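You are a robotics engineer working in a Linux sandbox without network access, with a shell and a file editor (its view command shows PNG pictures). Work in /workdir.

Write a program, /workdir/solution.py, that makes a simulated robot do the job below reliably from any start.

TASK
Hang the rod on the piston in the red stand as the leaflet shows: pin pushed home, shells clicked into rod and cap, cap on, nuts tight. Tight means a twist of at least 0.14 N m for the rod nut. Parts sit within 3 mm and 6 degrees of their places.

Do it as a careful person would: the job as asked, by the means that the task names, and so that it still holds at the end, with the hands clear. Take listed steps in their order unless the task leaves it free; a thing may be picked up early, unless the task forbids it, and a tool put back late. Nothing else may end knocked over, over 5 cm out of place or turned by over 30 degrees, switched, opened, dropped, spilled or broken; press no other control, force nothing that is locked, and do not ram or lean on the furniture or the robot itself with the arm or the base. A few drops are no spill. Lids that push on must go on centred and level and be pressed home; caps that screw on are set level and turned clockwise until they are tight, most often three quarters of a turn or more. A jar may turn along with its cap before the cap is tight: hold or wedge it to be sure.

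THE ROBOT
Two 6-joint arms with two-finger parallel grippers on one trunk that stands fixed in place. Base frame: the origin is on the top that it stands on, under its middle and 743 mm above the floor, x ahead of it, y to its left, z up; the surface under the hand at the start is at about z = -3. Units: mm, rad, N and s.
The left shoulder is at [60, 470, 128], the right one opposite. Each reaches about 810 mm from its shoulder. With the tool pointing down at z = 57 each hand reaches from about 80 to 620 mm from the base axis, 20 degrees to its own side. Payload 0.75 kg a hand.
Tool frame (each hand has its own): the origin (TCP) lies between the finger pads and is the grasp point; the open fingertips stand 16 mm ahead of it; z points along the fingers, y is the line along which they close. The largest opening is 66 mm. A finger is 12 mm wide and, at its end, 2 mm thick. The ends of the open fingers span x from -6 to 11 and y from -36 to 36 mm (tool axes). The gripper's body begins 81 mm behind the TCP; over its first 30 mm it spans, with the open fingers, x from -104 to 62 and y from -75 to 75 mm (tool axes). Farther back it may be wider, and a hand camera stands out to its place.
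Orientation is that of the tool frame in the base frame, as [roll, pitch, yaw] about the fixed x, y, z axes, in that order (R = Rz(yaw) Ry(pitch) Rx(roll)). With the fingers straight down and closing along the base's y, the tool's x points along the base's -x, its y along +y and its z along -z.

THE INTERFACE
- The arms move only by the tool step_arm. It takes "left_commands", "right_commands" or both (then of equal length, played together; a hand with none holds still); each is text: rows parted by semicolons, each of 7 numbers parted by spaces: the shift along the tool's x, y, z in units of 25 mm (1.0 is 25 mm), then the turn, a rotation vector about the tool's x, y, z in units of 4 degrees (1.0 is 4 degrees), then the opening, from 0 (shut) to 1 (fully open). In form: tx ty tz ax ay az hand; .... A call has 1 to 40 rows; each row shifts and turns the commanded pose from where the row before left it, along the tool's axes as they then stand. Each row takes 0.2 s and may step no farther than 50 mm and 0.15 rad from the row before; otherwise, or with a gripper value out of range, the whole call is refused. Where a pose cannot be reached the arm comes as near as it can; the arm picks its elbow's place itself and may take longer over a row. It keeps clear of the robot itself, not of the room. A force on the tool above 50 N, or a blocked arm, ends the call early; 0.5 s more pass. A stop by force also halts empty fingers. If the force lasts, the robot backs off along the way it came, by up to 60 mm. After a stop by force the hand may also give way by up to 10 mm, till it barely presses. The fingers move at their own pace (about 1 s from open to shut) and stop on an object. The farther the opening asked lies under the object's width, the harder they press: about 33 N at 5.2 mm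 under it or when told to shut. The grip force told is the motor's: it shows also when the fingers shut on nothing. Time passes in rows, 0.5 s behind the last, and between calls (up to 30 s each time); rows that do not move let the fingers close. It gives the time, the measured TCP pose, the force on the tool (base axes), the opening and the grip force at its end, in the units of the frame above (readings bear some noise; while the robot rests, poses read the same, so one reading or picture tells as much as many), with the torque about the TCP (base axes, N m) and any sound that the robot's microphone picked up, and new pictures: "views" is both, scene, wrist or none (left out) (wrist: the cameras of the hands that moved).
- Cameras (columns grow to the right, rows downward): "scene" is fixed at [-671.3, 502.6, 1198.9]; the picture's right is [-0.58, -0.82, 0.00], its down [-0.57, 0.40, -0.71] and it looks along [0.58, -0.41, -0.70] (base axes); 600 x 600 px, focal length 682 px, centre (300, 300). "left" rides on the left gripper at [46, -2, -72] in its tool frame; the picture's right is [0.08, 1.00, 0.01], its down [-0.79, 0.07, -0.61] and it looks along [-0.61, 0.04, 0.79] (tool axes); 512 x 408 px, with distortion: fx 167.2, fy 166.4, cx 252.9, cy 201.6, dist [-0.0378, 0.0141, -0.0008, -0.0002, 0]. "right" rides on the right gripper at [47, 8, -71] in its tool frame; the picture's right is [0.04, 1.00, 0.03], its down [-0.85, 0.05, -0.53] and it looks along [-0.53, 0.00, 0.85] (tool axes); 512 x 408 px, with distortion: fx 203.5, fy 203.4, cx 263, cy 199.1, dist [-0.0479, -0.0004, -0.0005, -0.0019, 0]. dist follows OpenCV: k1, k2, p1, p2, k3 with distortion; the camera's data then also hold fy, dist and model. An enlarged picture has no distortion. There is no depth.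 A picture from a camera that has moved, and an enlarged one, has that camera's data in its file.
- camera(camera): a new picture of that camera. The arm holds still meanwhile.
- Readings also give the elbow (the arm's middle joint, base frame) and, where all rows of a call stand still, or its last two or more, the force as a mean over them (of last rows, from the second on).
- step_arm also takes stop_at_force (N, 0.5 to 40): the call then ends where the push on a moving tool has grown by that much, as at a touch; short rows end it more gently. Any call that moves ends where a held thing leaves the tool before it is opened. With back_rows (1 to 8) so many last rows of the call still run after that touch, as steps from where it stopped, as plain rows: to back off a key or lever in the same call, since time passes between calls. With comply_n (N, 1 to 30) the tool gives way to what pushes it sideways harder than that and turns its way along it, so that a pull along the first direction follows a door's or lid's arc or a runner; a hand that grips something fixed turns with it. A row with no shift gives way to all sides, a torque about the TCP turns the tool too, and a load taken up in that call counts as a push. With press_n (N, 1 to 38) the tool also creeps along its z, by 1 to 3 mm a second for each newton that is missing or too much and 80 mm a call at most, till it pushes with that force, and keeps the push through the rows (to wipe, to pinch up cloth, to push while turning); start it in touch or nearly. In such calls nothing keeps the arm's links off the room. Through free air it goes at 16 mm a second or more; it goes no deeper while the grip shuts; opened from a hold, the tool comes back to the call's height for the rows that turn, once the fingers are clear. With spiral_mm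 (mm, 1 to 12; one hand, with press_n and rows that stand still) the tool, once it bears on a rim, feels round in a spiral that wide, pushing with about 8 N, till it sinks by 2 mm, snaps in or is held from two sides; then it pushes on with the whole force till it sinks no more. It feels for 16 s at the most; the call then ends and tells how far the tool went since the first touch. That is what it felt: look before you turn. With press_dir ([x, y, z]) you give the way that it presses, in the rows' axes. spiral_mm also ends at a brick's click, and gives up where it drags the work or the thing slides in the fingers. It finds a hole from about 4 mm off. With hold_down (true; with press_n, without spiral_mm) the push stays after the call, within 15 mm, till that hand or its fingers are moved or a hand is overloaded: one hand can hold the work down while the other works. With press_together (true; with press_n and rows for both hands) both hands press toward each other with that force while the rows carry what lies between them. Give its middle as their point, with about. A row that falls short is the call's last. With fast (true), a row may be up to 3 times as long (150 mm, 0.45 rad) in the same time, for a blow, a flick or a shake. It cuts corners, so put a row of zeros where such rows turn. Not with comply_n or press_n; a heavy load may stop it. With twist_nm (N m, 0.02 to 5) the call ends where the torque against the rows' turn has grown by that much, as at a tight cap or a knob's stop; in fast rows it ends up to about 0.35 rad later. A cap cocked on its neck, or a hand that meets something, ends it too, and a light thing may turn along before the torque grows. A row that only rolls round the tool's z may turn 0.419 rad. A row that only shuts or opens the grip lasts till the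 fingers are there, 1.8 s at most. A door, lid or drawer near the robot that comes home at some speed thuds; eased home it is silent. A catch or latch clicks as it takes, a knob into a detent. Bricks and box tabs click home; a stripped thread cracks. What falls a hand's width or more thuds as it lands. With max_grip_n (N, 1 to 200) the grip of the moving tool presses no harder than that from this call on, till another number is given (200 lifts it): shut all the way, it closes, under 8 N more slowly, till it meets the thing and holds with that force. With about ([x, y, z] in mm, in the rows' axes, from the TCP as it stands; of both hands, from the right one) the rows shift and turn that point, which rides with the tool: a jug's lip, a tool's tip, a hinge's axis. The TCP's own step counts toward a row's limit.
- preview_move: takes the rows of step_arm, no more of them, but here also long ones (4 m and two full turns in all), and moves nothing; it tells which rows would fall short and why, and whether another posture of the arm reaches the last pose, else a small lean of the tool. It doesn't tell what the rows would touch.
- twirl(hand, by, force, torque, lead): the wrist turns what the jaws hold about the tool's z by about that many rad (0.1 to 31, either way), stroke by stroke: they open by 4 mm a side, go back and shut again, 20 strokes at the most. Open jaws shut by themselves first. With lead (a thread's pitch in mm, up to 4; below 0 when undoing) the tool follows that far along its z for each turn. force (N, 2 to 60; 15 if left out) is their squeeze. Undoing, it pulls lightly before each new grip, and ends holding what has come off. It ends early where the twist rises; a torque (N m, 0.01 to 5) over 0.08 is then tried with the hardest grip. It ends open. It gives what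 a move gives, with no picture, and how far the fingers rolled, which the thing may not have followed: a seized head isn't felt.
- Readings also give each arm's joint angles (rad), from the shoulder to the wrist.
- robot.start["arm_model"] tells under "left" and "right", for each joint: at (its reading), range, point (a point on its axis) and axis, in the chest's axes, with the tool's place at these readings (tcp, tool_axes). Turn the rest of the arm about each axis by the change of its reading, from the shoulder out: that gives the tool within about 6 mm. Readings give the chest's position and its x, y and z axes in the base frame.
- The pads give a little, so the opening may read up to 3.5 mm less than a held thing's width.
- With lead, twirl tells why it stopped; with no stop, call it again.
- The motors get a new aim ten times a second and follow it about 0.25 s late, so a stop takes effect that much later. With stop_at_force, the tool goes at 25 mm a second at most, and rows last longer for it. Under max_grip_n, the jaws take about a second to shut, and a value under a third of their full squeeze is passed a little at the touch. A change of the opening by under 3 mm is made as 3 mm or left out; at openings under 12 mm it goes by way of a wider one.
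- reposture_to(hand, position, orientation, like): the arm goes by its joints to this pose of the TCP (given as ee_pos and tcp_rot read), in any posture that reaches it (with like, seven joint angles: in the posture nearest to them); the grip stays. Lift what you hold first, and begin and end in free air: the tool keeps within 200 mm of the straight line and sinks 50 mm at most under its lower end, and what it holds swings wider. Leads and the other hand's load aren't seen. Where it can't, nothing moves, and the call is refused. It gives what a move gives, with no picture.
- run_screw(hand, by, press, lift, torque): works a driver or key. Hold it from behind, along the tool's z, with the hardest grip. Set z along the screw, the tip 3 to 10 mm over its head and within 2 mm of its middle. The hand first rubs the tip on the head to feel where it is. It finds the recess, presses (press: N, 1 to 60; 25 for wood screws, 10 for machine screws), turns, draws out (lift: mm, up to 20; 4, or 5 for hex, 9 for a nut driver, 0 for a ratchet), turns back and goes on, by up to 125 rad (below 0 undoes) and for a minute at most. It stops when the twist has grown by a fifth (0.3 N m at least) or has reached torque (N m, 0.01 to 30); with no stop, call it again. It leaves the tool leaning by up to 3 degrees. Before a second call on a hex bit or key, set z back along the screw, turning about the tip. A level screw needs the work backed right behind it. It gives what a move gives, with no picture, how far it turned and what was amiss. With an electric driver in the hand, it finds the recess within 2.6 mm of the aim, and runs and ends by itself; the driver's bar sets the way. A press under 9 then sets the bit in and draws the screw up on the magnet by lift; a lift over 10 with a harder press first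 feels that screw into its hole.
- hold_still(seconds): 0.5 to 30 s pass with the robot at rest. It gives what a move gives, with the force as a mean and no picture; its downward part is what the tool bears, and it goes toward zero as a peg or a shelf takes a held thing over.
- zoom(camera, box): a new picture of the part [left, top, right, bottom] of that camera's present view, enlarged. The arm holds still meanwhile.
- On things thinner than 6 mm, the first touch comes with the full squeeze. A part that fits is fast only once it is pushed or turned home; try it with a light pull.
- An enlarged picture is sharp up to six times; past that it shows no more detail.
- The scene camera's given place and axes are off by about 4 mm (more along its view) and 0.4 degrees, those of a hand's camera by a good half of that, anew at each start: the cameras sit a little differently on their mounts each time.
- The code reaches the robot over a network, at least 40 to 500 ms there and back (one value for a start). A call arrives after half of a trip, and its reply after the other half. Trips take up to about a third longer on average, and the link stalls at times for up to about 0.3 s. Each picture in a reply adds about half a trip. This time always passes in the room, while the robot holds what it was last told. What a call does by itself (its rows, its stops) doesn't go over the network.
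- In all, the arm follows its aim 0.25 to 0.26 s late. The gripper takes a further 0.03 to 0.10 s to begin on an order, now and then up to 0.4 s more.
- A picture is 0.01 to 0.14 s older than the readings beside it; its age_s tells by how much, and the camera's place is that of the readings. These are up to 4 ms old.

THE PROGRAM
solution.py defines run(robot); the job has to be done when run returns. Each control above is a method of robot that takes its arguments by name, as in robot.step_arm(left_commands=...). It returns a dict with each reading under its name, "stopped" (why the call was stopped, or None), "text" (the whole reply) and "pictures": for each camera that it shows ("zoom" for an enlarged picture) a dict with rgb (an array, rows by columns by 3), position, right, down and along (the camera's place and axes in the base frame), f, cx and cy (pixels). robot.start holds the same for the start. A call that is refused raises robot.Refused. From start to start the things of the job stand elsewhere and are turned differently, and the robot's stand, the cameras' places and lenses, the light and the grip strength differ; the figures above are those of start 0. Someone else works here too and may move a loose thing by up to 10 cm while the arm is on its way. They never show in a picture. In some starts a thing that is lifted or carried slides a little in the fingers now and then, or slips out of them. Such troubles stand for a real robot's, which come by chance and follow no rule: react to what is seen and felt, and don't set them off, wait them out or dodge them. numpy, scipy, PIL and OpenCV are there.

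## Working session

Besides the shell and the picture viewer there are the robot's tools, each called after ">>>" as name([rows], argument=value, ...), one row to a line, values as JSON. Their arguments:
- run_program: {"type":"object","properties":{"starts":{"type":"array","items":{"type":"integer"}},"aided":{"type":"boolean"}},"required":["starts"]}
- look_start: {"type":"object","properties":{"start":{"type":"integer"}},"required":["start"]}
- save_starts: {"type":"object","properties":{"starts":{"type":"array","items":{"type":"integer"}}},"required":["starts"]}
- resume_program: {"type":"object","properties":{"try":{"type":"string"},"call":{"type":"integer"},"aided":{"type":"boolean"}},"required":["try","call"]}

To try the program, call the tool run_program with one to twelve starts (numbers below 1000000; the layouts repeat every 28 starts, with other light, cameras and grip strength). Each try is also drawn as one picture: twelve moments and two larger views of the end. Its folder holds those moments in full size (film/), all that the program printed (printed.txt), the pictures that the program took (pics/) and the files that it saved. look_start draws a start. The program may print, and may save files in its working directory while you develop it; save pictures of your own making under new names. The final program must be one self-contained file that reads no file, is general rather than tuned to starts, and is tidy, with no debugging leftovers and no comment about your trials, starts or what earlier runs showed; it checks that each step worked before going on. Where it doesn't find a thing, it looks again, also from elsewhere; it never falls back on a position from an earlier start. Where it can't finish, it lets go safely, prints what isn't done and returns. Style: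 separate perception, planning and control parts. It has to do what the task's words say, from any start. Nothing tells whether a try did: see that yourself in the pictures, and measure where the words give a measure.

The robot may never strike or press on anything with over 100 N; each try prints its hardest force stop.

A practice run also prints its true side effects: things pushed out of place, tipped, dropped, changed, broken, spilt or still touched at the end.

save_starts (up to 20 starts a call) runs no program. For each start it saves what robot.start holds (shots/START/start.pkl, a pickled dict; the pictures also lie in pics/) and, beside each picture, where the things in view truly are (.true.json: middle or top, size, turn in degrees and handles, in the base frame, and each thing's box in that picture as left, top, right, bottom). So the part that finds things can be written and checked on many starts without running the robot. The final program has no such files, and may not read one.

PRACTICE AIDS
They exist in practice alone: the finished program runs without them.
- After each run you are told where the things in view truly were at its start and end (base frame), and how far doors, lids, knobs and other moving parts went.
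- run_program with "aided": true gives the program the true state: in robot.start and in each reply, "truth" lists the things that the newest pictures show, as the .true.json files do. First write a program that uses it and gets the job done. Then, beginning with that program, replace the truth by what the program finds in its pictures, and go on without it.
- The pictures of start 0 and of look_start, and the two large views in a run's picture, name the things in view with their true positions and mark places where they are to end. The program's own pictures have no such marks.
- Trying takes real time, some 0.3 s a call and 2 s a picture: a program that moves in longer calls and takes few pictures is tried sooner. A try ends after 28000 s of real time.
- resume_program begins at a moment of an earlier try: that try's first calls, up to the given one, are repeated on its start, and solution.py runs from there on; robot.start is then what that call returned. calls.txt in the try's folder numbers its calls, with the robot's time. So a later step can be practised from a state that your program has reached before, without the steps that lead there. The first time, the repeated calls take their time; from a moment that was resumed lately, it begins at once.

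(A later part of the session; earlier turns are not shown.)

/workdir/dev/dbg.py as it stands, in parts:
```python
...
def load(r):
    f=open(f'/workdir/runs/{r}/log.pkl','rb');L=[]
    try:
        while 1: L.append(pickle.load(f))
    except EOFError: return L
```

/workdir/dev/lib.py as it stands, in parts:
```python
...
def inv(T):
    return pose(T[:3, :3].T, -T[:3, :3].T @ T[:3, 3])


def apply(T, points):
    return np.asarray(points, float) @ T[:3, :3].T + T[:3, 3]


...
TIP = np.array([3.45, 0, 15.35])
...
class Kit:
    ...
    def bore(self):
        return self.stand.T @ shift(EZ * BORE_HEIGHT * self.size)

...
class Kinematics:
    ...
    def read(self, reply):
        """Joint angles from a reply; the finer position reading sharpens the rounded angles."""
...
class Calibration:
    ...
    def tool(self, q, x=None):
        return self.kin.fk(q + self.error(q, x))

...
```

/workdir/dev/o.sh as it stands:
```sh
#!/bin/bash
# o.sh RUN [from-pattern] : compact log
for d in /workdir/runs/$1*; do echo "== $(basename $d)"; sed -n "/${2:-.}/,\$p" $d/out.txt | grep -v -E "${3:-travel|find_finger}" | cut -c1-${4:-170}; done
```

```bash
cd /workdir/dev && cat tl.py; cat > tl.py <<'E'
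"""tl.py RUN ck l|r from to : tip path in the bore's frame, with force"""
from dbg import *
r,ck,h,a,b=sys.argv[1:6];c=pickle.load(open(f'/workdir/runs/{r}/ck_{ck}.pkl','rb'))[0].cell;arm=c.arms[h=='r'];B=inv(c.kit.bore());o=[]
for n,i,k,x in load(r):
    if int(a)<=i<=int(b) and n=='step_arm' and arm.hand+'_commands' in k:
        p=apply(B@arm.cal.tool(arm.kin.read(x)),TIP);F=B[:3,:3]@x[arm.hand+'_wrist_force'];o.append('%.1f,%.1f,%.1f|%.0f,%.0f,%.0f'%(*p,*F))
print(*o)
E
python3 tl.py 030_start28 1 l 312 331; python3 tl.py 030_start28 1 r 412 427;python3 tl.py 030_start28 1 r 443 459; for s in 36 15 10; do ./o.sh 030_start$s 'DONE rod in' 'travel|settle|CHECKP|fit|ERROR' 140 | sed '/DONE pin pushed/q' | sed -E 's/ [0-9]+s c[0-9]+\]/]/'; done
```

```text
"""tl.py RUN ck hand from to : tip path and force"""
from dbg import *
r,ck,h,a0,a1=sys.argv[1:6]
c=pickle.load(open(glob.glob(f'/workdir/runs/*{r[3:]}/ck_{ck}.pkl')[-1] if not os.path.exists(f'/workdir/runs/{r}/ck_{ck}.pkl') else f'/workdir/runs/{r}/ck_{ck}.pkl','rb'))[0].cell;a=c.arms[h=='r']
for n,i,k,x in load(r):
    if int(a0)<=i<=int(a1) and a.hand+'_joint angles' in x and n not in('zoom','camera'):
        print(i,n[:4],apply(inv(c.kit.stand.T)@a.cal.tool(a.kin.read(x)),TIP).round(1),*x[a.hand+'_wrist_force'],'|',x[a.hand+'_wrist_torque'][2],x[a.hand+'_width'],[v for kk,v in x.items() if 'sound' in kk or 'hear' in kk] or '')
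-65.2,-3.7,-2.9|-1,0,0 -62.9,-3.7,-2.6|-1,0,0 -62.9,-3.9,-2.9|-2,1,1 -62.0,-3.7,-2.9|-2,-2,0 -61.9,-3.7,-2.9|-2,1,1 -60.6,-3.5,-2.9|-3,-0,-0 -60.2,-3.6,-3.1|-4,5,-0 -58.5,-3.6,-3.1|-6,-0,0 -57.8,-3.9,-2.9|-7,1,1 -53.8,-3.7,-2.7|-8,-2,1 -50.3,-3.5,-2.4|-10,-1,-0 -47.0,-3.5,-2.3|-9,-1,-1 -43.3,-3.4,-2.5|-8,-1,-1 -42.8,-3.4,-2.3|-9,-1,-0 -39.0,-3.5,-2.7|-9,2,1 -37.0,-3.5,-2.4|-10,3,0 -36.4,-3.4,-2.3|-11,4,-0 -36.5,-3.2,-2.6|-11,4,-1 -36.5,-3.3,-2.7|-12,4,1
-69.0,6.3,-5.7|-1,4,-1 -65.4,6.2,-5.6|-1,-0,2 -63.4,7.2,-5.9|-2,6,-3 -63.3,7.8,-6.0|-3,5,-2 -63.0,7.2,-6.7|-4,5,-3 -63.0,7.2,-6.5|-5,3,-3 -62.9,6.8,-6.7|-9,4,-3 -60.7,5.8,-5.6|-11,5,-3 -59.6,6.0,-4.7|-8,-2,2 -57.7,6.0,-4.9|-8,-4,2 -53.3,7.0,-4.4|-9,1,3 -51.2,7.3,-4.2|-9,4,-3 -50.2,8.0,-3.8|-10,5,-1 -50.1,8.1,-3.6|-10,5,-5 -50.1,7.8,-3.9|-11,5,-3 -50.0,7.7,-4.0|-11,5,-2
-55.1,6.2,-6.0|-0,2,-0 -52.6,6.1,-6.7|-2,5,-3 -50.8,5.9,-7.0|-2,5,-2 -49.7,6.2,-7.1|-3,4,-3 -49.6,7.1,-6.3|-3,5,-2 -49.5,6.9,-6.3|-5,-0,-3 -49.2,7.2,-5.9|-7,-2,-3 -48.3,6.9,-5.9|-8,-2,-3 -46.6,6.7,-5.6|-9,-2,-3 -43.8,7.4,-4.8|-10,2,-2 -41.8,7.2,-4.8|-10,3,-0 -38.8,6.7,-5.2|-10,5,-3 -36.8,6.6,-5.6|-9,5,-2 -34.8,6.1,-5.8|-11,5,-3 -33.8,6.8,-5.0|-9,2,-3 -33.9,7.1,-4.8|-9,4,-3 -33.9,7.1,-4.8|-10,4,-3
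== 030_start36
[179] DONE rod in the piston
[182] cal rejected left [-7.43 10.9 0.91 -9.59 -0.16 -5.14]
[192] push left 2 missing -0.35 err [ 0.91 0.13 -0.19] deg 0.29 F [1.1, 0.2, 1.1]
[193] grip pin left dw -0.93
[198] cal rejected left [ -4.91 5.76 7.38 -13.22 -8.48 2.5 ]
[205] align pin in stand [-67.88 -1.1 43.78 0.6 87.83 155.66] w 17.90
[210]    TRUTH rod[ 1  0 74] y0 t0 pin[-62   2   3] y-268 t89
[214] cal rejected left [ -4.52 5.11 6.8 -13.31 -8.61 2.57]
[220] align pin in stand [-68.11 -0.84 42.89 0.91 88.48 156.38] w 17.90
[230] align pin in stand [-62.03 -0.86 41.98 -0.23 89.54 156.07] w 17.90
[246] push left 16 missing 7.16 err [-7.13 0.61 -0.83] deg 0.45 F [-13.1, 6.8, 3.2]
[246]    TRUTH rod[ 1  0 74] y0 t0 pin[-61   2   3] y-271 t90
[252] cal rejected left [ -5.56 4.92 7.94 -13.16 -9.17 3.59]
[260] align pin in stand [-67.51 -2.66 46.6 1.56 88.8 155.69] w 17.90
[271] align pin in stand [-62.77 0.24 41.38 0.15 89.63 155.82] w 17.90
[288] push left 17 missing 7.31 err [-7.32 0.05 -0.76] deg 0.41 F [-11.3, 6.2, 1.7]
[288]    TRUTH rod[ 1  1 74] y0 t1 pin[-62   4   2] y-269 t90
[296] cal rejected left [ 3.33 5.52 -11.98 -9.95 2.98 -2.44]
[304] push left 4 missing 0.39 err [ 0.33 -1.52 0.39] deg 0.44 F [-2.2, 2.6, -0.3]
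[307] RELOCATED pin [352.58 116.24 6.14]
[310] cal rejected left [ 2.62 8.81 -7.18 -12.18 4.79 -1.16]
[318] push left 1 missing 0.25 err [-0.1 1.36 -0.12] deg 0.36 F [-3.5, 3.9, 1.0]
[319] grip pin left dw -1.23
[330] align pin in stand [-66.94 -2.14 39.07 0.57 89.28 154.74] w 17.60
[340] align pin in stand [ -63.84 -0.96 41.35 -0.58 -90.2 -155.09] w 17.60
[359] push left 19 missing 2.96 err [-2.99 -0.46 -0.46] deg 0.26 F [-11.5, 4.8, -3.5]
[362]    TRUTH rod[ 1  1 74] y0 t1 pin[-63   2   3] y-118 t89
[362] DONE pin started
[392] push left 20 missing 3.65 err [-3.74 -1.27 -0.07] deg 0.75 F [-9.5, 2.6, 2.5]
[394]    TRUTH rod[ 1  1 74] y0 t1 pin[-34   3   3] y-24 t90
[411] push left 8 missing 3.29 err [-3.4 -1.77 0.52] deg 0.88 F [-9.8, -1.2, -3.9]
[413]    TRUTH rod[ 1  2 74] y-1 t1 pin[0 0 3] y-270 t90
[413] DONE pin pushed home
== 030_start15
[209] DONE rod in the piston
[220] push left 1 missing 0.33 err [ 0.72 -0.56 0.33] deg 0.16 F [0.9, -0.4, 3.2]
[221] grip pin left dw -1.29
[232] align pin in stand [-62.74 0.23 40.26 -0.01 89.61 156.08] w 17.60
[241] align pin in stand [ -62.03 -0.36 42.54 0.26 -90.02 -155.5 ] w 17.60
[256] push left 15 missing 0.20 err [-0.2 0.05 0.02] deg 0.57 F [-10.7, 6.7, 3.3]
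[259]    TRUTH rod[ 1  1 75] y-180 t1 pin[-62   2   4] y-269 t90
[259] DONE pin started
[288] push right 13 missing 18.77 err [-18.7 1.89 1.79] deg 0.56 F [-10.1, -1.7, 1.0]
[290]    TRUTH rod[ 1  2 75] y-180 t1 pin[-31   2   3] y-267 t89
[315] push right 14 missing 1.53 err [-1.51 0.54 0.53] deg 0.29 F [-10.9, 1.7, 0.8]
[317]    TRUTH rod[ 1  2 75] y-180 t1 pin[-15   1   3] y-271 t90
[317] DONE pin pushed home
== 030_start10
[169] DONE rod in the piston
[181] push left 2 missing 0.11 err [1.11 0.75 0.23] deg 0.60 F [3.2, -3.6, -1.7]
[182] grip pin left dw -1.09
[185]    TRUTH rod[ 0  1 73] y180 t0
[197] align pin in stand [-63.73 0.64 40.7 2. 45.26 173.52] w 17.30
[203] align pin in stand [-61.59 -0.2 40.47 -0.08 46.98 173.67] w 17.30
[218] push left 15 missing -2.35 err [2.22 1.31 1.42] deg 1.67 F [-7.2, -4.9, -4.2]
[221]    TRUTH rod[ 0  1 73] y180 t0 pin[-61  -6   3] y270 t90
[221] DONE pin started
[253] push right 15 missing 1.05 err [-1.03 -0.21 1.54] deg 0.56 F [-8.4, -1.6, 0.5]
[255]    TRUTH rod[ 1  1 73] y179 t1 pin[-29  -3   3] y271 t90
[255] DONE pin pushed home
```

```bash
cd /workdir; wc -l src/*; ls runs | tail -5
```

```text
   106 src/00_head.py
   230 src/10_view.py
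   114 src/11_shapes.py
   129 src/12_edges.py
   213 src/13_parts.py
   118 src/14_search.py
    83 src/20_kinematics.py
    85 src/21_calibration.py
   193 src/22_space.py
    67 src/23_grasps.py
   181 src/24_planner.py
   114 src/30_arm.py
   103 src/31_hand.py
   236 src/32_cell.py
    98 src/33_scout.py
   124 src/34_handling.py
    80 src/35_nuts.py
   300 src/36_job.py
  2574 total
029_start55
030_start10
030_start15
030_start28
030_start36
```

```bash
cd /workdir; cat src/00_head.py src/30_arm.py src/31_hand.py
```

```text
"""Hangs a connecting rod on a piston: rod, pin, shells, cap and nuts.

PERCEPTION  locates the cameras on the bench's own speckle and fits edge models of the parts.
PLANNING    holds the arms' kinematics, their calibration, clearances and the choice of grasps.
CONTROL     drives the soft joints and carries out the leaflet's steps, checking each one.

Lengths are in mm and angles in rad. Poses are 4 x 4 matrices in the base frame.
"""
import contextlib
import copy
import itertools
from collections import namedtuple

import cv2
import numpy as np
from scipy.optimize import least_squares
from scipy.spatial import ConvexHull
from scipy.spatial.distance import cdist
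from scipy.spatial.transform import Rotation

HANDS = ('left', 'right')
EX, EY, EZ = np.eye(3)
DEG = np.pi / 180
MAX_WIDTH = 66.5


class Failed(Exception):
    """A step did not work out."""


def require(condition, complaint):
    if not condition:
        raise Failed(complaint)


def rot(axis, angle):
    """Rotation matrix about the x (0), y (1) or z (2) axis."""
    c, s = np.cos(angle), np.sin(angle)
    i, j = (axis + 1) % 3, (axis + 2) % 3
    R = np.eye(3)
    R[i, i], R[i, j], R[j, i], R[j, j] = c, -s, s, c
    return R


def pose(R=None, p=(0, 0, 0)):
    T = np.eye(4)
    if R is not None:
        T[:3, :3] = R
    T[:3, 3] = p
    return T


def shift(p):
    return pose(None, p)


def turn(axis, angle):
    return pose(rot(axis, angle))


def inv(T):
    return pose(T[:3, :3].T, -T[:3, :3].T @ T[:3, 3])


def apply(T, points):
    return np.asarray(points, float) @ T[:3, :3].T + T[:3, 3]


def twist(x):
    """Pose from a shift and a rotation vector."""
    return pose(cv2.Rodrigues(np.array(x[3:6], float))[0], x[:3])


def untwist(T):
    return np.r_[T[:3, 3], Rotation.from_matrix(T[:3, :3]).as_rotvec()]


def between(A, B, share):
    """The pose part of the way from A to B."""
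    return A @ twist(untwist(inv(A) @ B) * share)


def gap(A, B):
    """Distance and angle between two poses."""
    x = untwist(inv(A) @ B)
    return norm(x[:3]), norm(x[3:])


def norm(v):
    return np.linalg.norm(v, axis=-1)


def unit(v):
    v = np.asarray(v, float)
    return v / np.maximum(norm(v), 1e-12)[..., None]


def wrap(angle):
    return (angle + np.pi) % (2 * np.pi) - np.pi


def frame(z, y, p=(0, 0, 0)):
    """Pose with the given z axis and its y axis as near to y as can be."""
    z = unit(z)
    x = unit(np.cross(y, z))
    return pose(np.column_stack([x, np.cross(z, x), z]), p)
# ======================================================================================
# CONTROL
# ======================================================================================

class Link:
    """The line to the robot, with its latest readings."""

    def __init__(self, robot):
        self.robot = robot
        self.readings = robot.start
        self.clicks = 0

    def call(self, name, **arguments):
        try:
            reply = getattr(self.robot, name)(**arguments)
        except self.robot.Refused as refusal:
            raise Failed(f'the robot refused {name}: {refusal}') from refusal
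        self.readings = {**self.readings, **reply}
        self.clicks += any(sound in str(reply.get('heard')) for sound in ('click', 'snap'))
        return reply


class Servo:
    """Drives one arm's soft joints, making up for their sag and friction."""

    STIFFNESS = np.array([84, 250, 250, 52, 90, 20.])  # N m per rad
    JITTER = np.array([1, 1.5, 2.5, 2, 2.5, 2]) * 1e-3

    def __init__(self, link, hand):
        self.link, self.hand = link, hand
        self.kin = Kinematics(hand, link.readings)
        self.load = (0., np.zeros(3))  # weight in N, and where it acts in the tool's frame
        self.opening = 1.
        self.command = self.q - self.sag(self.q)
        self.trust = 0.
        self.shunned = []  # postures in which something went wrong

    @property
    def q(self):
        return self.kin.read(self.link.readings)

    @property
    def width(self):
        return self.link.readings[self.hand + '_width']

    def give(self, q, force, point, torque=(0, 0, 0)):
        """How far the joints yield to a force at a point of the tool."""
        return self.kin.jacobian(q, point).T @ np.r_[np.asarray(force) / 1000, torque] / self.STIFFNESS

    def sag(self, q):
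        weight, point = self.load
        return self.kin.gravity(q) * [0, 0.0023, 0.0023, 0, 0, 0] + self.give(q, -weight * EZ, point)

    def friction(self, q):
        """How far each joint trails its aim."""
        return (np.array([4.5, 2.5, 3, 3, 3, 3]) + np.abs(self.kin.gravity(q)) * [0, 1.25, 1.25, 0, 0, 0]) * 1e-3

    def commands(self, path):
        """The commands under which the joints pass through these readings."""
        moves = np.diff([self.q, *path], axis=0)
        return [q - self.sag(q) + np.sign(move) * (self.friction(q) - self.JITTER * np.exp(-abs(move) / self.JITTER))
                for q, move in zip(path, moves)]

    def rows(self, commands):
        """The commands as (row, command) pairs, with long steps split up."""
        rows, last, before = [], self.command, self.kin.fk(self.command)
        for command in commands:
            length, angle = gap(before, self.kin.fk(command))
            for q in np.linspace(last, command, int(max(length / 45, angle / 0.14)) + 2)[1:]:
                step = untwist(inv(before) @ self.kin.fk(q)) / np.repeat([25, 4 * DEG], 3)
                rows.append((' '.join(f'{v:.5f}' for v in (*step, self.opening)), q))
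                last, before = q, self.kin.fk(q)
        return rows

    def send(self, commands, rest=1, **options):
        """Plays commands, then rests for some rows."""
        rows = self.rows(list(commands) + [commands[-1] if len(commands) else self.command] * rest)
        for i in range(0, len(rows), 40):
            text = '; '.join(row for row, _ in rows[i:i + 40])
            self.link.call('step_arm', **{self.hand + '_commands': text}, **options)
            self.command = rows[i:i + 40][-1][1]
            self.check()

    def check(self):
        """Fails if the last move ended early."""
        reply = self.link.readings
        if reply['stopped'] or 'out of reach' in reply['text']:
            self.resume()
            raise Failed(f"the {self.hand} arm stopped: {reply['stopped'] or 'out of reach'}")

    def resume(self):
        """Goes on from where the arm is, after a move that the robot ended by itself."""
        self.command, self.trust = self.q - self.sag(self.q), 0.

    def follow(self, path, rest=1):
        """Moves through free air, and learns from where the arm ends up what it was really told."""
        self.send(self.commands(path), rest)
        self.command = self.command + (self.q - path[-1]) * (1 - self.trust)
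        self.trust = 0.4

    def traverse(self, path):
        """Follows a long path; past a straight wrist the arm has to be sent by its joints."""
        for index, (straight, rows) in enumerate(itertools.groupby(path, key=lambda q: abs(q[4]) < 0.15)):
            rows = list(rows)
            if index and not straight:
                command = rows[0] - self.sag(rows[0])
                T = self.kin.fk(command)
                self.link.call('reposture_to', hand=self.hand, position=T[:3, 3].tolist(),
                               orientation=Rotation.from_matrix(T[:3, :3]).as_euler('xyz').tolist(),
                               like=np.insert(command * self.kin.sign, 2, 0).tolist())
                self.command, self.trust = command, 0.
                self.check()
            if not straight:
                self.follow(rows)
class Arm(Servo):
    """An arm that moves its tool to true poses, and what it holds."""

    def __init__(self, link, hand):
        super().__init__(link, hand)
        self.lens = View(link.readings['pictures'][hand])
        self.cal = Calibration(self.kin, inv(self.kin.fk(self.q)) @ self.lens.told)
        self.home = np.array([0, -0.35, 1.45, 0, 1.85, 0])
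        self.held, self.grasp, self.hold = None, None, None  # hold: the held part's pose in the tool's frame
        self.trail = []  # the poses through which the held part can be drawn back

    def pose(self):
        return self.cal.tool(self.q)

    def camera(self):
        return self.pose() @ self.cal.seat()

    def line(self, T, step):
        """Joint readings along the straight way to a pose, in steps of so many mm."""
        start, bend = self.pose(), np.sign(self.q[4] + self.cal.error(self.q)[4])
        length, angle = gap(start, T)
        count = int(max(length, angle * 150) / step) + 1
        path = [self.cal.reading(between(start, T, (i + 1) / count), bend) for i in range(count)]
        if any(q is None for q in path) or np.abs(np.diff([self.q, *path], axis=0)).max() > 0.6:
            raise Failed(f'the {self.hand} arm cannot move straight there')
        return path

    def slide(self, T, step=8):
        self.follow(self.line(T, step))

    def settle(self, T, point=TIP, loose=EZ, tolerance=0.35, tries=9):
        """Nudges the arm until a point of the tool is where pose T has it; the loose direction matters less."""
        for attempt in range(tries):
            now = self.pose()
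            error, angle = apply(T, point) - apply(now, point), gap(now, T)[1]
            if max(norm(error - 0.6 * loose * (error @ loose)) / tolerance, angle / 0.01) < 1 + attempt / 8:
                return
            move = np.zeros(6) if angle < 0.008 else self.line(T, 1000)[-1] - self.q
            move[3:] *= abs(move[3:]) > 0.003
            J = self.kin.jacobian(self.q + self.cal.error(self.q), point)[:3]
            move[:3] = np.linalg.solve(J[:, :3], error - J[:, 3:] @ move[3:])
            move[:3] *= abs(move[:3]) * norm(J[:, :3].T) > tolerance / 2
            self.follow([self.q + move], rest=0)

    def push(self, T, direction, force, point=TIP, step=3., done=lambda: False):
        """Feeds the tool along a direction toward pose T, as long as this force brings it on.

        Returns how many mm are still missing. The arm is left pressing.
        """
        def missing():
            return (apply(T, point) - apply(self.pose(), point)) @ direction

        effort, stalls = 0., 0
        for _ in range(60):
            before = missing()
            if before < 0.4 or done():
                break
            advance = min(before, step if effort == 0 else 2.)
            aim = shift((advance - before) * direction) @ T
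            aim = between(aim, shift(advance * direction) @ self.pose(), 0.5 if effort else 0.2)
            lead = self.give(self.q, direction, point)
            softness = direction @ self.kin.jacobian(self.q, point)[:3] @ lead
            commands = self.commands(self.line(aim, 2.1))
            self.send([c + effort * lead for c in commands], rest=int(effort > 0))
            gained = before - missing()
            if gained > advance + 1.5:
                effort = max(effort - (gained - advance) / softness / 2, 0)
            elif gained < 0.4 * advance:
                stalls += effort >= force and gained < 0.3
                if stalls == 2:
                    break
                effort = min(1.4 * effort + 1.5, force)
        return missing()

    def relax(self):
        """Stops pressing."""
        self.send(np.linspace(self.command, self.q - self.sag(self.q), 4)[1:])

    def set_fingers(self, width):
        opening = float(np.clip(width / MAX_WIDTH, 0, 1))
        if opening != self.opening:
            self.opening = opening
            self.send([], rest=3)

    def carry(self, part, T=None):
        """Notes that the fingers hold a part that has pose T, or nothing."""
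        self.held, self.hold = part, part and inv(self.pose()) @ T
        self.load = (part.weight, apply(self.hold, part.balance)) if part else (0., np.zeros(3))

    def feels(self, grasp):
        """Whether the shut fingers stand as far apart as a grasp needs."""
        return max(grasp.width - 3.5, 0.3 * grasp.width) < self.width < grasp.width + 0.6

    def hover(self, T, nose, direction):
        """Moves the held part to pose T, most exactly at its nose and across a direction."""
        self.trail.append(self.pose())
        self.slide(T @ inv(self.hold), 5)
        self.settle(T @ inv(self.hold), apply(self.hold, nose), direction)

    def feed(self, T, nose, direction, force):
        """Pushes the held part toward pose T. Returns how many mm are missing."""
        self.trail.append(self.pose())
        return self.push(T @ inv(self.hold), direction, force, apply(self.hold, nose))
```

```bash
cd /workdir; cat src/34_handling.py src/35_nuts.py
```

```text
class Handler:
    """Picks parts up, passes them from hand to hand and lets them go."""

    def __init__(self, cell):
        self.cell, self.planner, self.scout = cell, Planner(cell), Scout(cell)

    def sight(self, arm, part, spread):
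        """Measures a part's pose as this hand sees it."""
        return measure(part, self.cell.pictures(part.corners(), arm), part.T, spread, 0.6).seen_by(0)

    def close_on(self, arm, part, T, grasp):
        """Shuts the fingers on a part at pose T. Returns the pose into which they have pushed it."""
        tool = T @ grasp.T
        arm.slide(backed(tool, 4), 6)
        arm.settle(backed(tool, 3), tolerance=0.7)
        if part.name == 'nut':
            arm.settle(tool, tolerance=0.4)
        else:
            arm.push(tool, tool[:3, 2], 2.)
        arm.set_fingers(0)
        part.lost = not arm.feels(grasp) and arm.width < grasp.width
        require(arm.feels(grasp), f'the fingers did not close well on the {part.name}')
        off = untwist(shift(-TIP) @ inv(arm.pose()) @ tool @ shift(TIP)) * [1, 0, 1, 0, 1, 0]
        arm.grasp = grasp
        return arm.pose() @ shift(TIP) @ twist(off) @ shift(-TIP) @ inv(grasp.T)

    def approach(self, part, move):
        """Brings the open fingers close to a part, looking at it on the way."""
        arm = move.arm
        self.cell.travel(arm, move.q)
        arm.set_fingers(move.grasp.width + 2 * Planner.GAP)
        self.cell.take_bearings(arm)
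        part.found(self.sight(arm, part, lying_spread(part.T, 3, 6 / part.extent)))
        arm.slide(backed(part.T @ move.grasp.T, 32))
        part.found(self.sight(arm, part, lying_spread(part.T, 1, 2 / part.extent)))

    def pick(self, part, move):
        arm = move.arm
        self.approach(part, move)
        arm.carry(part, self.close_on(arm, part, part.T, move.grasp))
        arm.slide(raised(arm.pose(), Planner.STANDOFF - 10), 6)

    def hand_over(self, part, give, receive):
        giver, taker = give.arm, receive.arm
        self.cell.travel(giver, give.q)
        taker.set_fingers(receive.grasp.width + 2 * Planner.GAP)
        self.cell.travel(taker, receive.q)
        for arm in (giver, taker):
            self.cell.take_bearings(arm)
        T = self.sight(taker, part, np.repeat([3, 0.06], 3))
        giver.carry(part, T)
        taker.slide(backed(T @ receive.grasp.T, 25))
        T = self.sight(taker, part, np.repeat([1, 0.02], 3))
        taker.carry(part, self.close_on(taker, part, T, receive.grasp))
        self.let_go(giver, Planner.STANDOFF)

    def let_go(self, arm, distance=35, gap_=Planner.GAP):
        """Opens the fingers a little and draws them back."""
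        self.cell.things()
        arm.carry(None)
        arm.relax()
        if arm.opening == 0:
            arm.set_fingers(arm.width + 2 * gap_)
        arm.slide(backed(arm.pose(), distance), 6)

    def acquire(self, part, plan):
        """Carries out a plan up to where its last move begins. Returns that move."""
        if not self.cell.holder(part):
            self.pick(part, plan[0])
        if len(plan) > 2:
            self.hand_over(part, *plan[1:3])
        move = plan[-1]
        self.cell.travel(move.arm, move.q)
        self.cell.take_bearings(move.arm)
        require(move.arm.feels(move.grasp), f'the {part.name} has shifted in the fingers')
        return move

    def relocate(self, part, plan):
        """Lays a part down somewhere else."""
        move = self.acquire(part, plan)
        arm, T = move.arm, move.path[-1]
        arm.hover(raised(T, 10), part.shape.middle, EZ)
        arm.feed(raised(T, -2), part.shape.middle, -EZ, 2)
        self.let_go(arm, Planner.STANDOFF)

    def arrange(self, part, cost_onward):
        """Lays a part down anew for as long as that makes it easier to go on."""
        for _ in range(4):
            cost = cost_onward()
            if cost < Planner.FAIR:
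                return
            cost_anew, plan = self.planner.detour(part, cost_onward)
            if cost_anew + 2 >= cost:
                return
            self.relocate(part, plan)

    def fetch(self, part, goal):
        """Brings a part to where its way in begins. Returns the move that puts it in."""
        plan = self.planner.delivery(part, goal)
        if total(plan) > Planner.FAIR:
            self.arrange(part, lambda: total(self.planner.delivery(part, goal)))
            plan = self.planner.delivery(part, goal)
        require(plan, f'no hand can bring the {part.name} to its place')
        return self.acquire(part, plan)

    def put_away(self, arm):
        """Lays down what a hand holds."""
        part = arm.held
        plan = self.planner.detour(part, lambda: 0)[1]
        require(plan, f'there is no place to lay the {part.name} down')
        self.relocate(part, plan)

    def get_clear(self, arm):
        """After trouble: notes whether a hand still holds its part, and draws it back from what it was at."""
        arm.relax()
        if arm.held:
            self.cell.things()
            arm.held.lost = arm.width < 0.3 * min(arm.grasp.width, 10)
            if arm.held.lost:
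                arm.carry(None)
        while arm.held and arm.trail:
            arm.slide(arm.trail.pop(), 5)
        if not arm.held and self.cell.space(arm).clearance(arm.q) < 10:
            self.let_go(arm)
class NutRunner:
    """Runs the nuts down their studs with the fingers and tightens them."""

    STEP = 0.06  # rad by which a nut is turned between two readings of the twist
    FELT, TIGHT, ENOUGH = 0.12, 0.23, 0.29  # N m as read, of which some 0.06 are the wrist's own friction
    GAP = 4.5  # mm between each open finger and the nut; wider fingers would meet the cap

    def __init__(self, hands):
        self.hands, self.cell, self.kit = hands, hands.cell, hands.cell.kit

    def look(self, arm, nut):
        """Measures the rod, and a nut on it. Returns the nut's pose as this hand sees it."""
        rod = self.kit.rod
        views = self.cell.pictures(apply(nut.T, corners((-35, -35, -55), (35, 35, 25))), arm)
        ground = measure(rod, views, rod.T, (0.5, 0.5, 0.2, 0.02, 0.02, 0.06), 1., (0, 0, 0))
        rod.found(ground.T)
        stud = self.kit.stud(np.sign(nut.seat[1, 3]), nut.seat[2, 3] / self.kit.size)
        guess = rod.T @ stud @ turn(2, np.arctan2(nut.seat[1, 0], nut.seat[0, 0]))
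        fit = measure(nut, ground.views, guess, (1, 1, 1, 0.01, 0.01, 0.3), 0.15)
        nut.found(fit.T, rod)
        return fit.seen_by(0)

    def height(self, nut):
        """How far a nut stands above the cap."""
        return nut.seat[2, 3] - (ROD_LENGTH + LUG_HEIGHT) * self.kit.size

    def circle(self, arm, T):
        """Joint readings, a step apart, that turn a gripped nut from pose T on for as long as the arm can."""
        space, hold = self.cell.space(arm, [self.kit.rod, self.kit.cap]), inv(T) @ arm.pose()
        path = [arm.q]
        while len(path) * self.STEP < 5.6:
            q = arm.cal.reading(screwed(T, len(path) * self.STEP) @ hold, np.sign(arm.q[4]))
            if q is None or norm(q - path[-1]) > 0.3 or space.clearance(q) < 0:
                break
            path.append(q)
        return path[1:]

    def turn(self, arm, path, rest):
        """Follows a path, bearing lightly on the nut. Returns the twist against the hand at its end."""
        arm.send([command + arm.give(q, -2 * EZ, TIP) for q, command in zip(path, arm.commands(path))], rest)
        return -np.dot(self.cell.link.readings[arm.hand + '_wrist_torque'], arm.kin.fk(arm.q)[:3, 2])

    def stroke(self, arm, nut, T):
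        """Turns a nut that is gripped at pose T and lets it go. Returns the greatest twist."""
        rod, width = self.kit.rod, arm.width
        T = frame(rod.T[:3, 2], T[:3, 1], T[:3, 3])
        arm.carry(None)
        nut.found(T, rod)
        hold, path = inv(arm.pose()) @ T, self.circle(arm, T)
        free = (self.height(nut) - 1) / PITCH * 2 * np.pi / self.STEP
        done, felt, peak = 0, 0., 0.
        while done < len(path) and peak < self.ENOUGH and (arm.width < width + 0.6 or peak < self.FELT):
            ahead = 1 if felt > self.FELT else int(np.clip(free - done, 4, 24))
            felt = self.turn(arm, path[done:done + ahead][::-2][::-1], 4 if ahead == 1 else 0)
            done, peak = done + ahead, max(peak, felt)
            require(arm.width > width - 3, 'the nut has left the fingers')
        nut.found(arm.pose() @ hold, rod)
        self.hands.let_go(arm, 18, self.GAP)
        return peak

    def tighten(self, nut):
        """Turns a nut, stroke by stroke, until it bears on the cap and resists."""
        cell, arms = self.cell, self.cell.arms
        for _ in range(24):
            cell.things()
            plan = self.hands.planner.stroke(arms, nut, [self.kit.rod, self.kit.cap])
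            require(plan, 'no hand can turn the nut')
            _, arm, grasp, path, q = plan[0]
            arm.set_fingers(grasp.width + 2 * self.GAP)
            cell.travel(arm, q)
            if len(arms) > 1:
                arms = [arm]
                cell.take_bearings(arm)
                cell.face(cell.other(arm), [nut, self.kit.rod], nut.middle(), avoid=[T @ grasp.T for T in path[::2]])
            nut.found(path[0], self.kit.rod)
            T = self.hands.close_on(arm, nut, self.look(arm, nut), grasp)
            if self.stroke(arm, nut, T) > self.TIGHT:
                self.look(arm, nut)
                return require(self.height(nut) < 1.5, 'the nut jams above the cap')
        raise Failed('the nut does not come tight')
```

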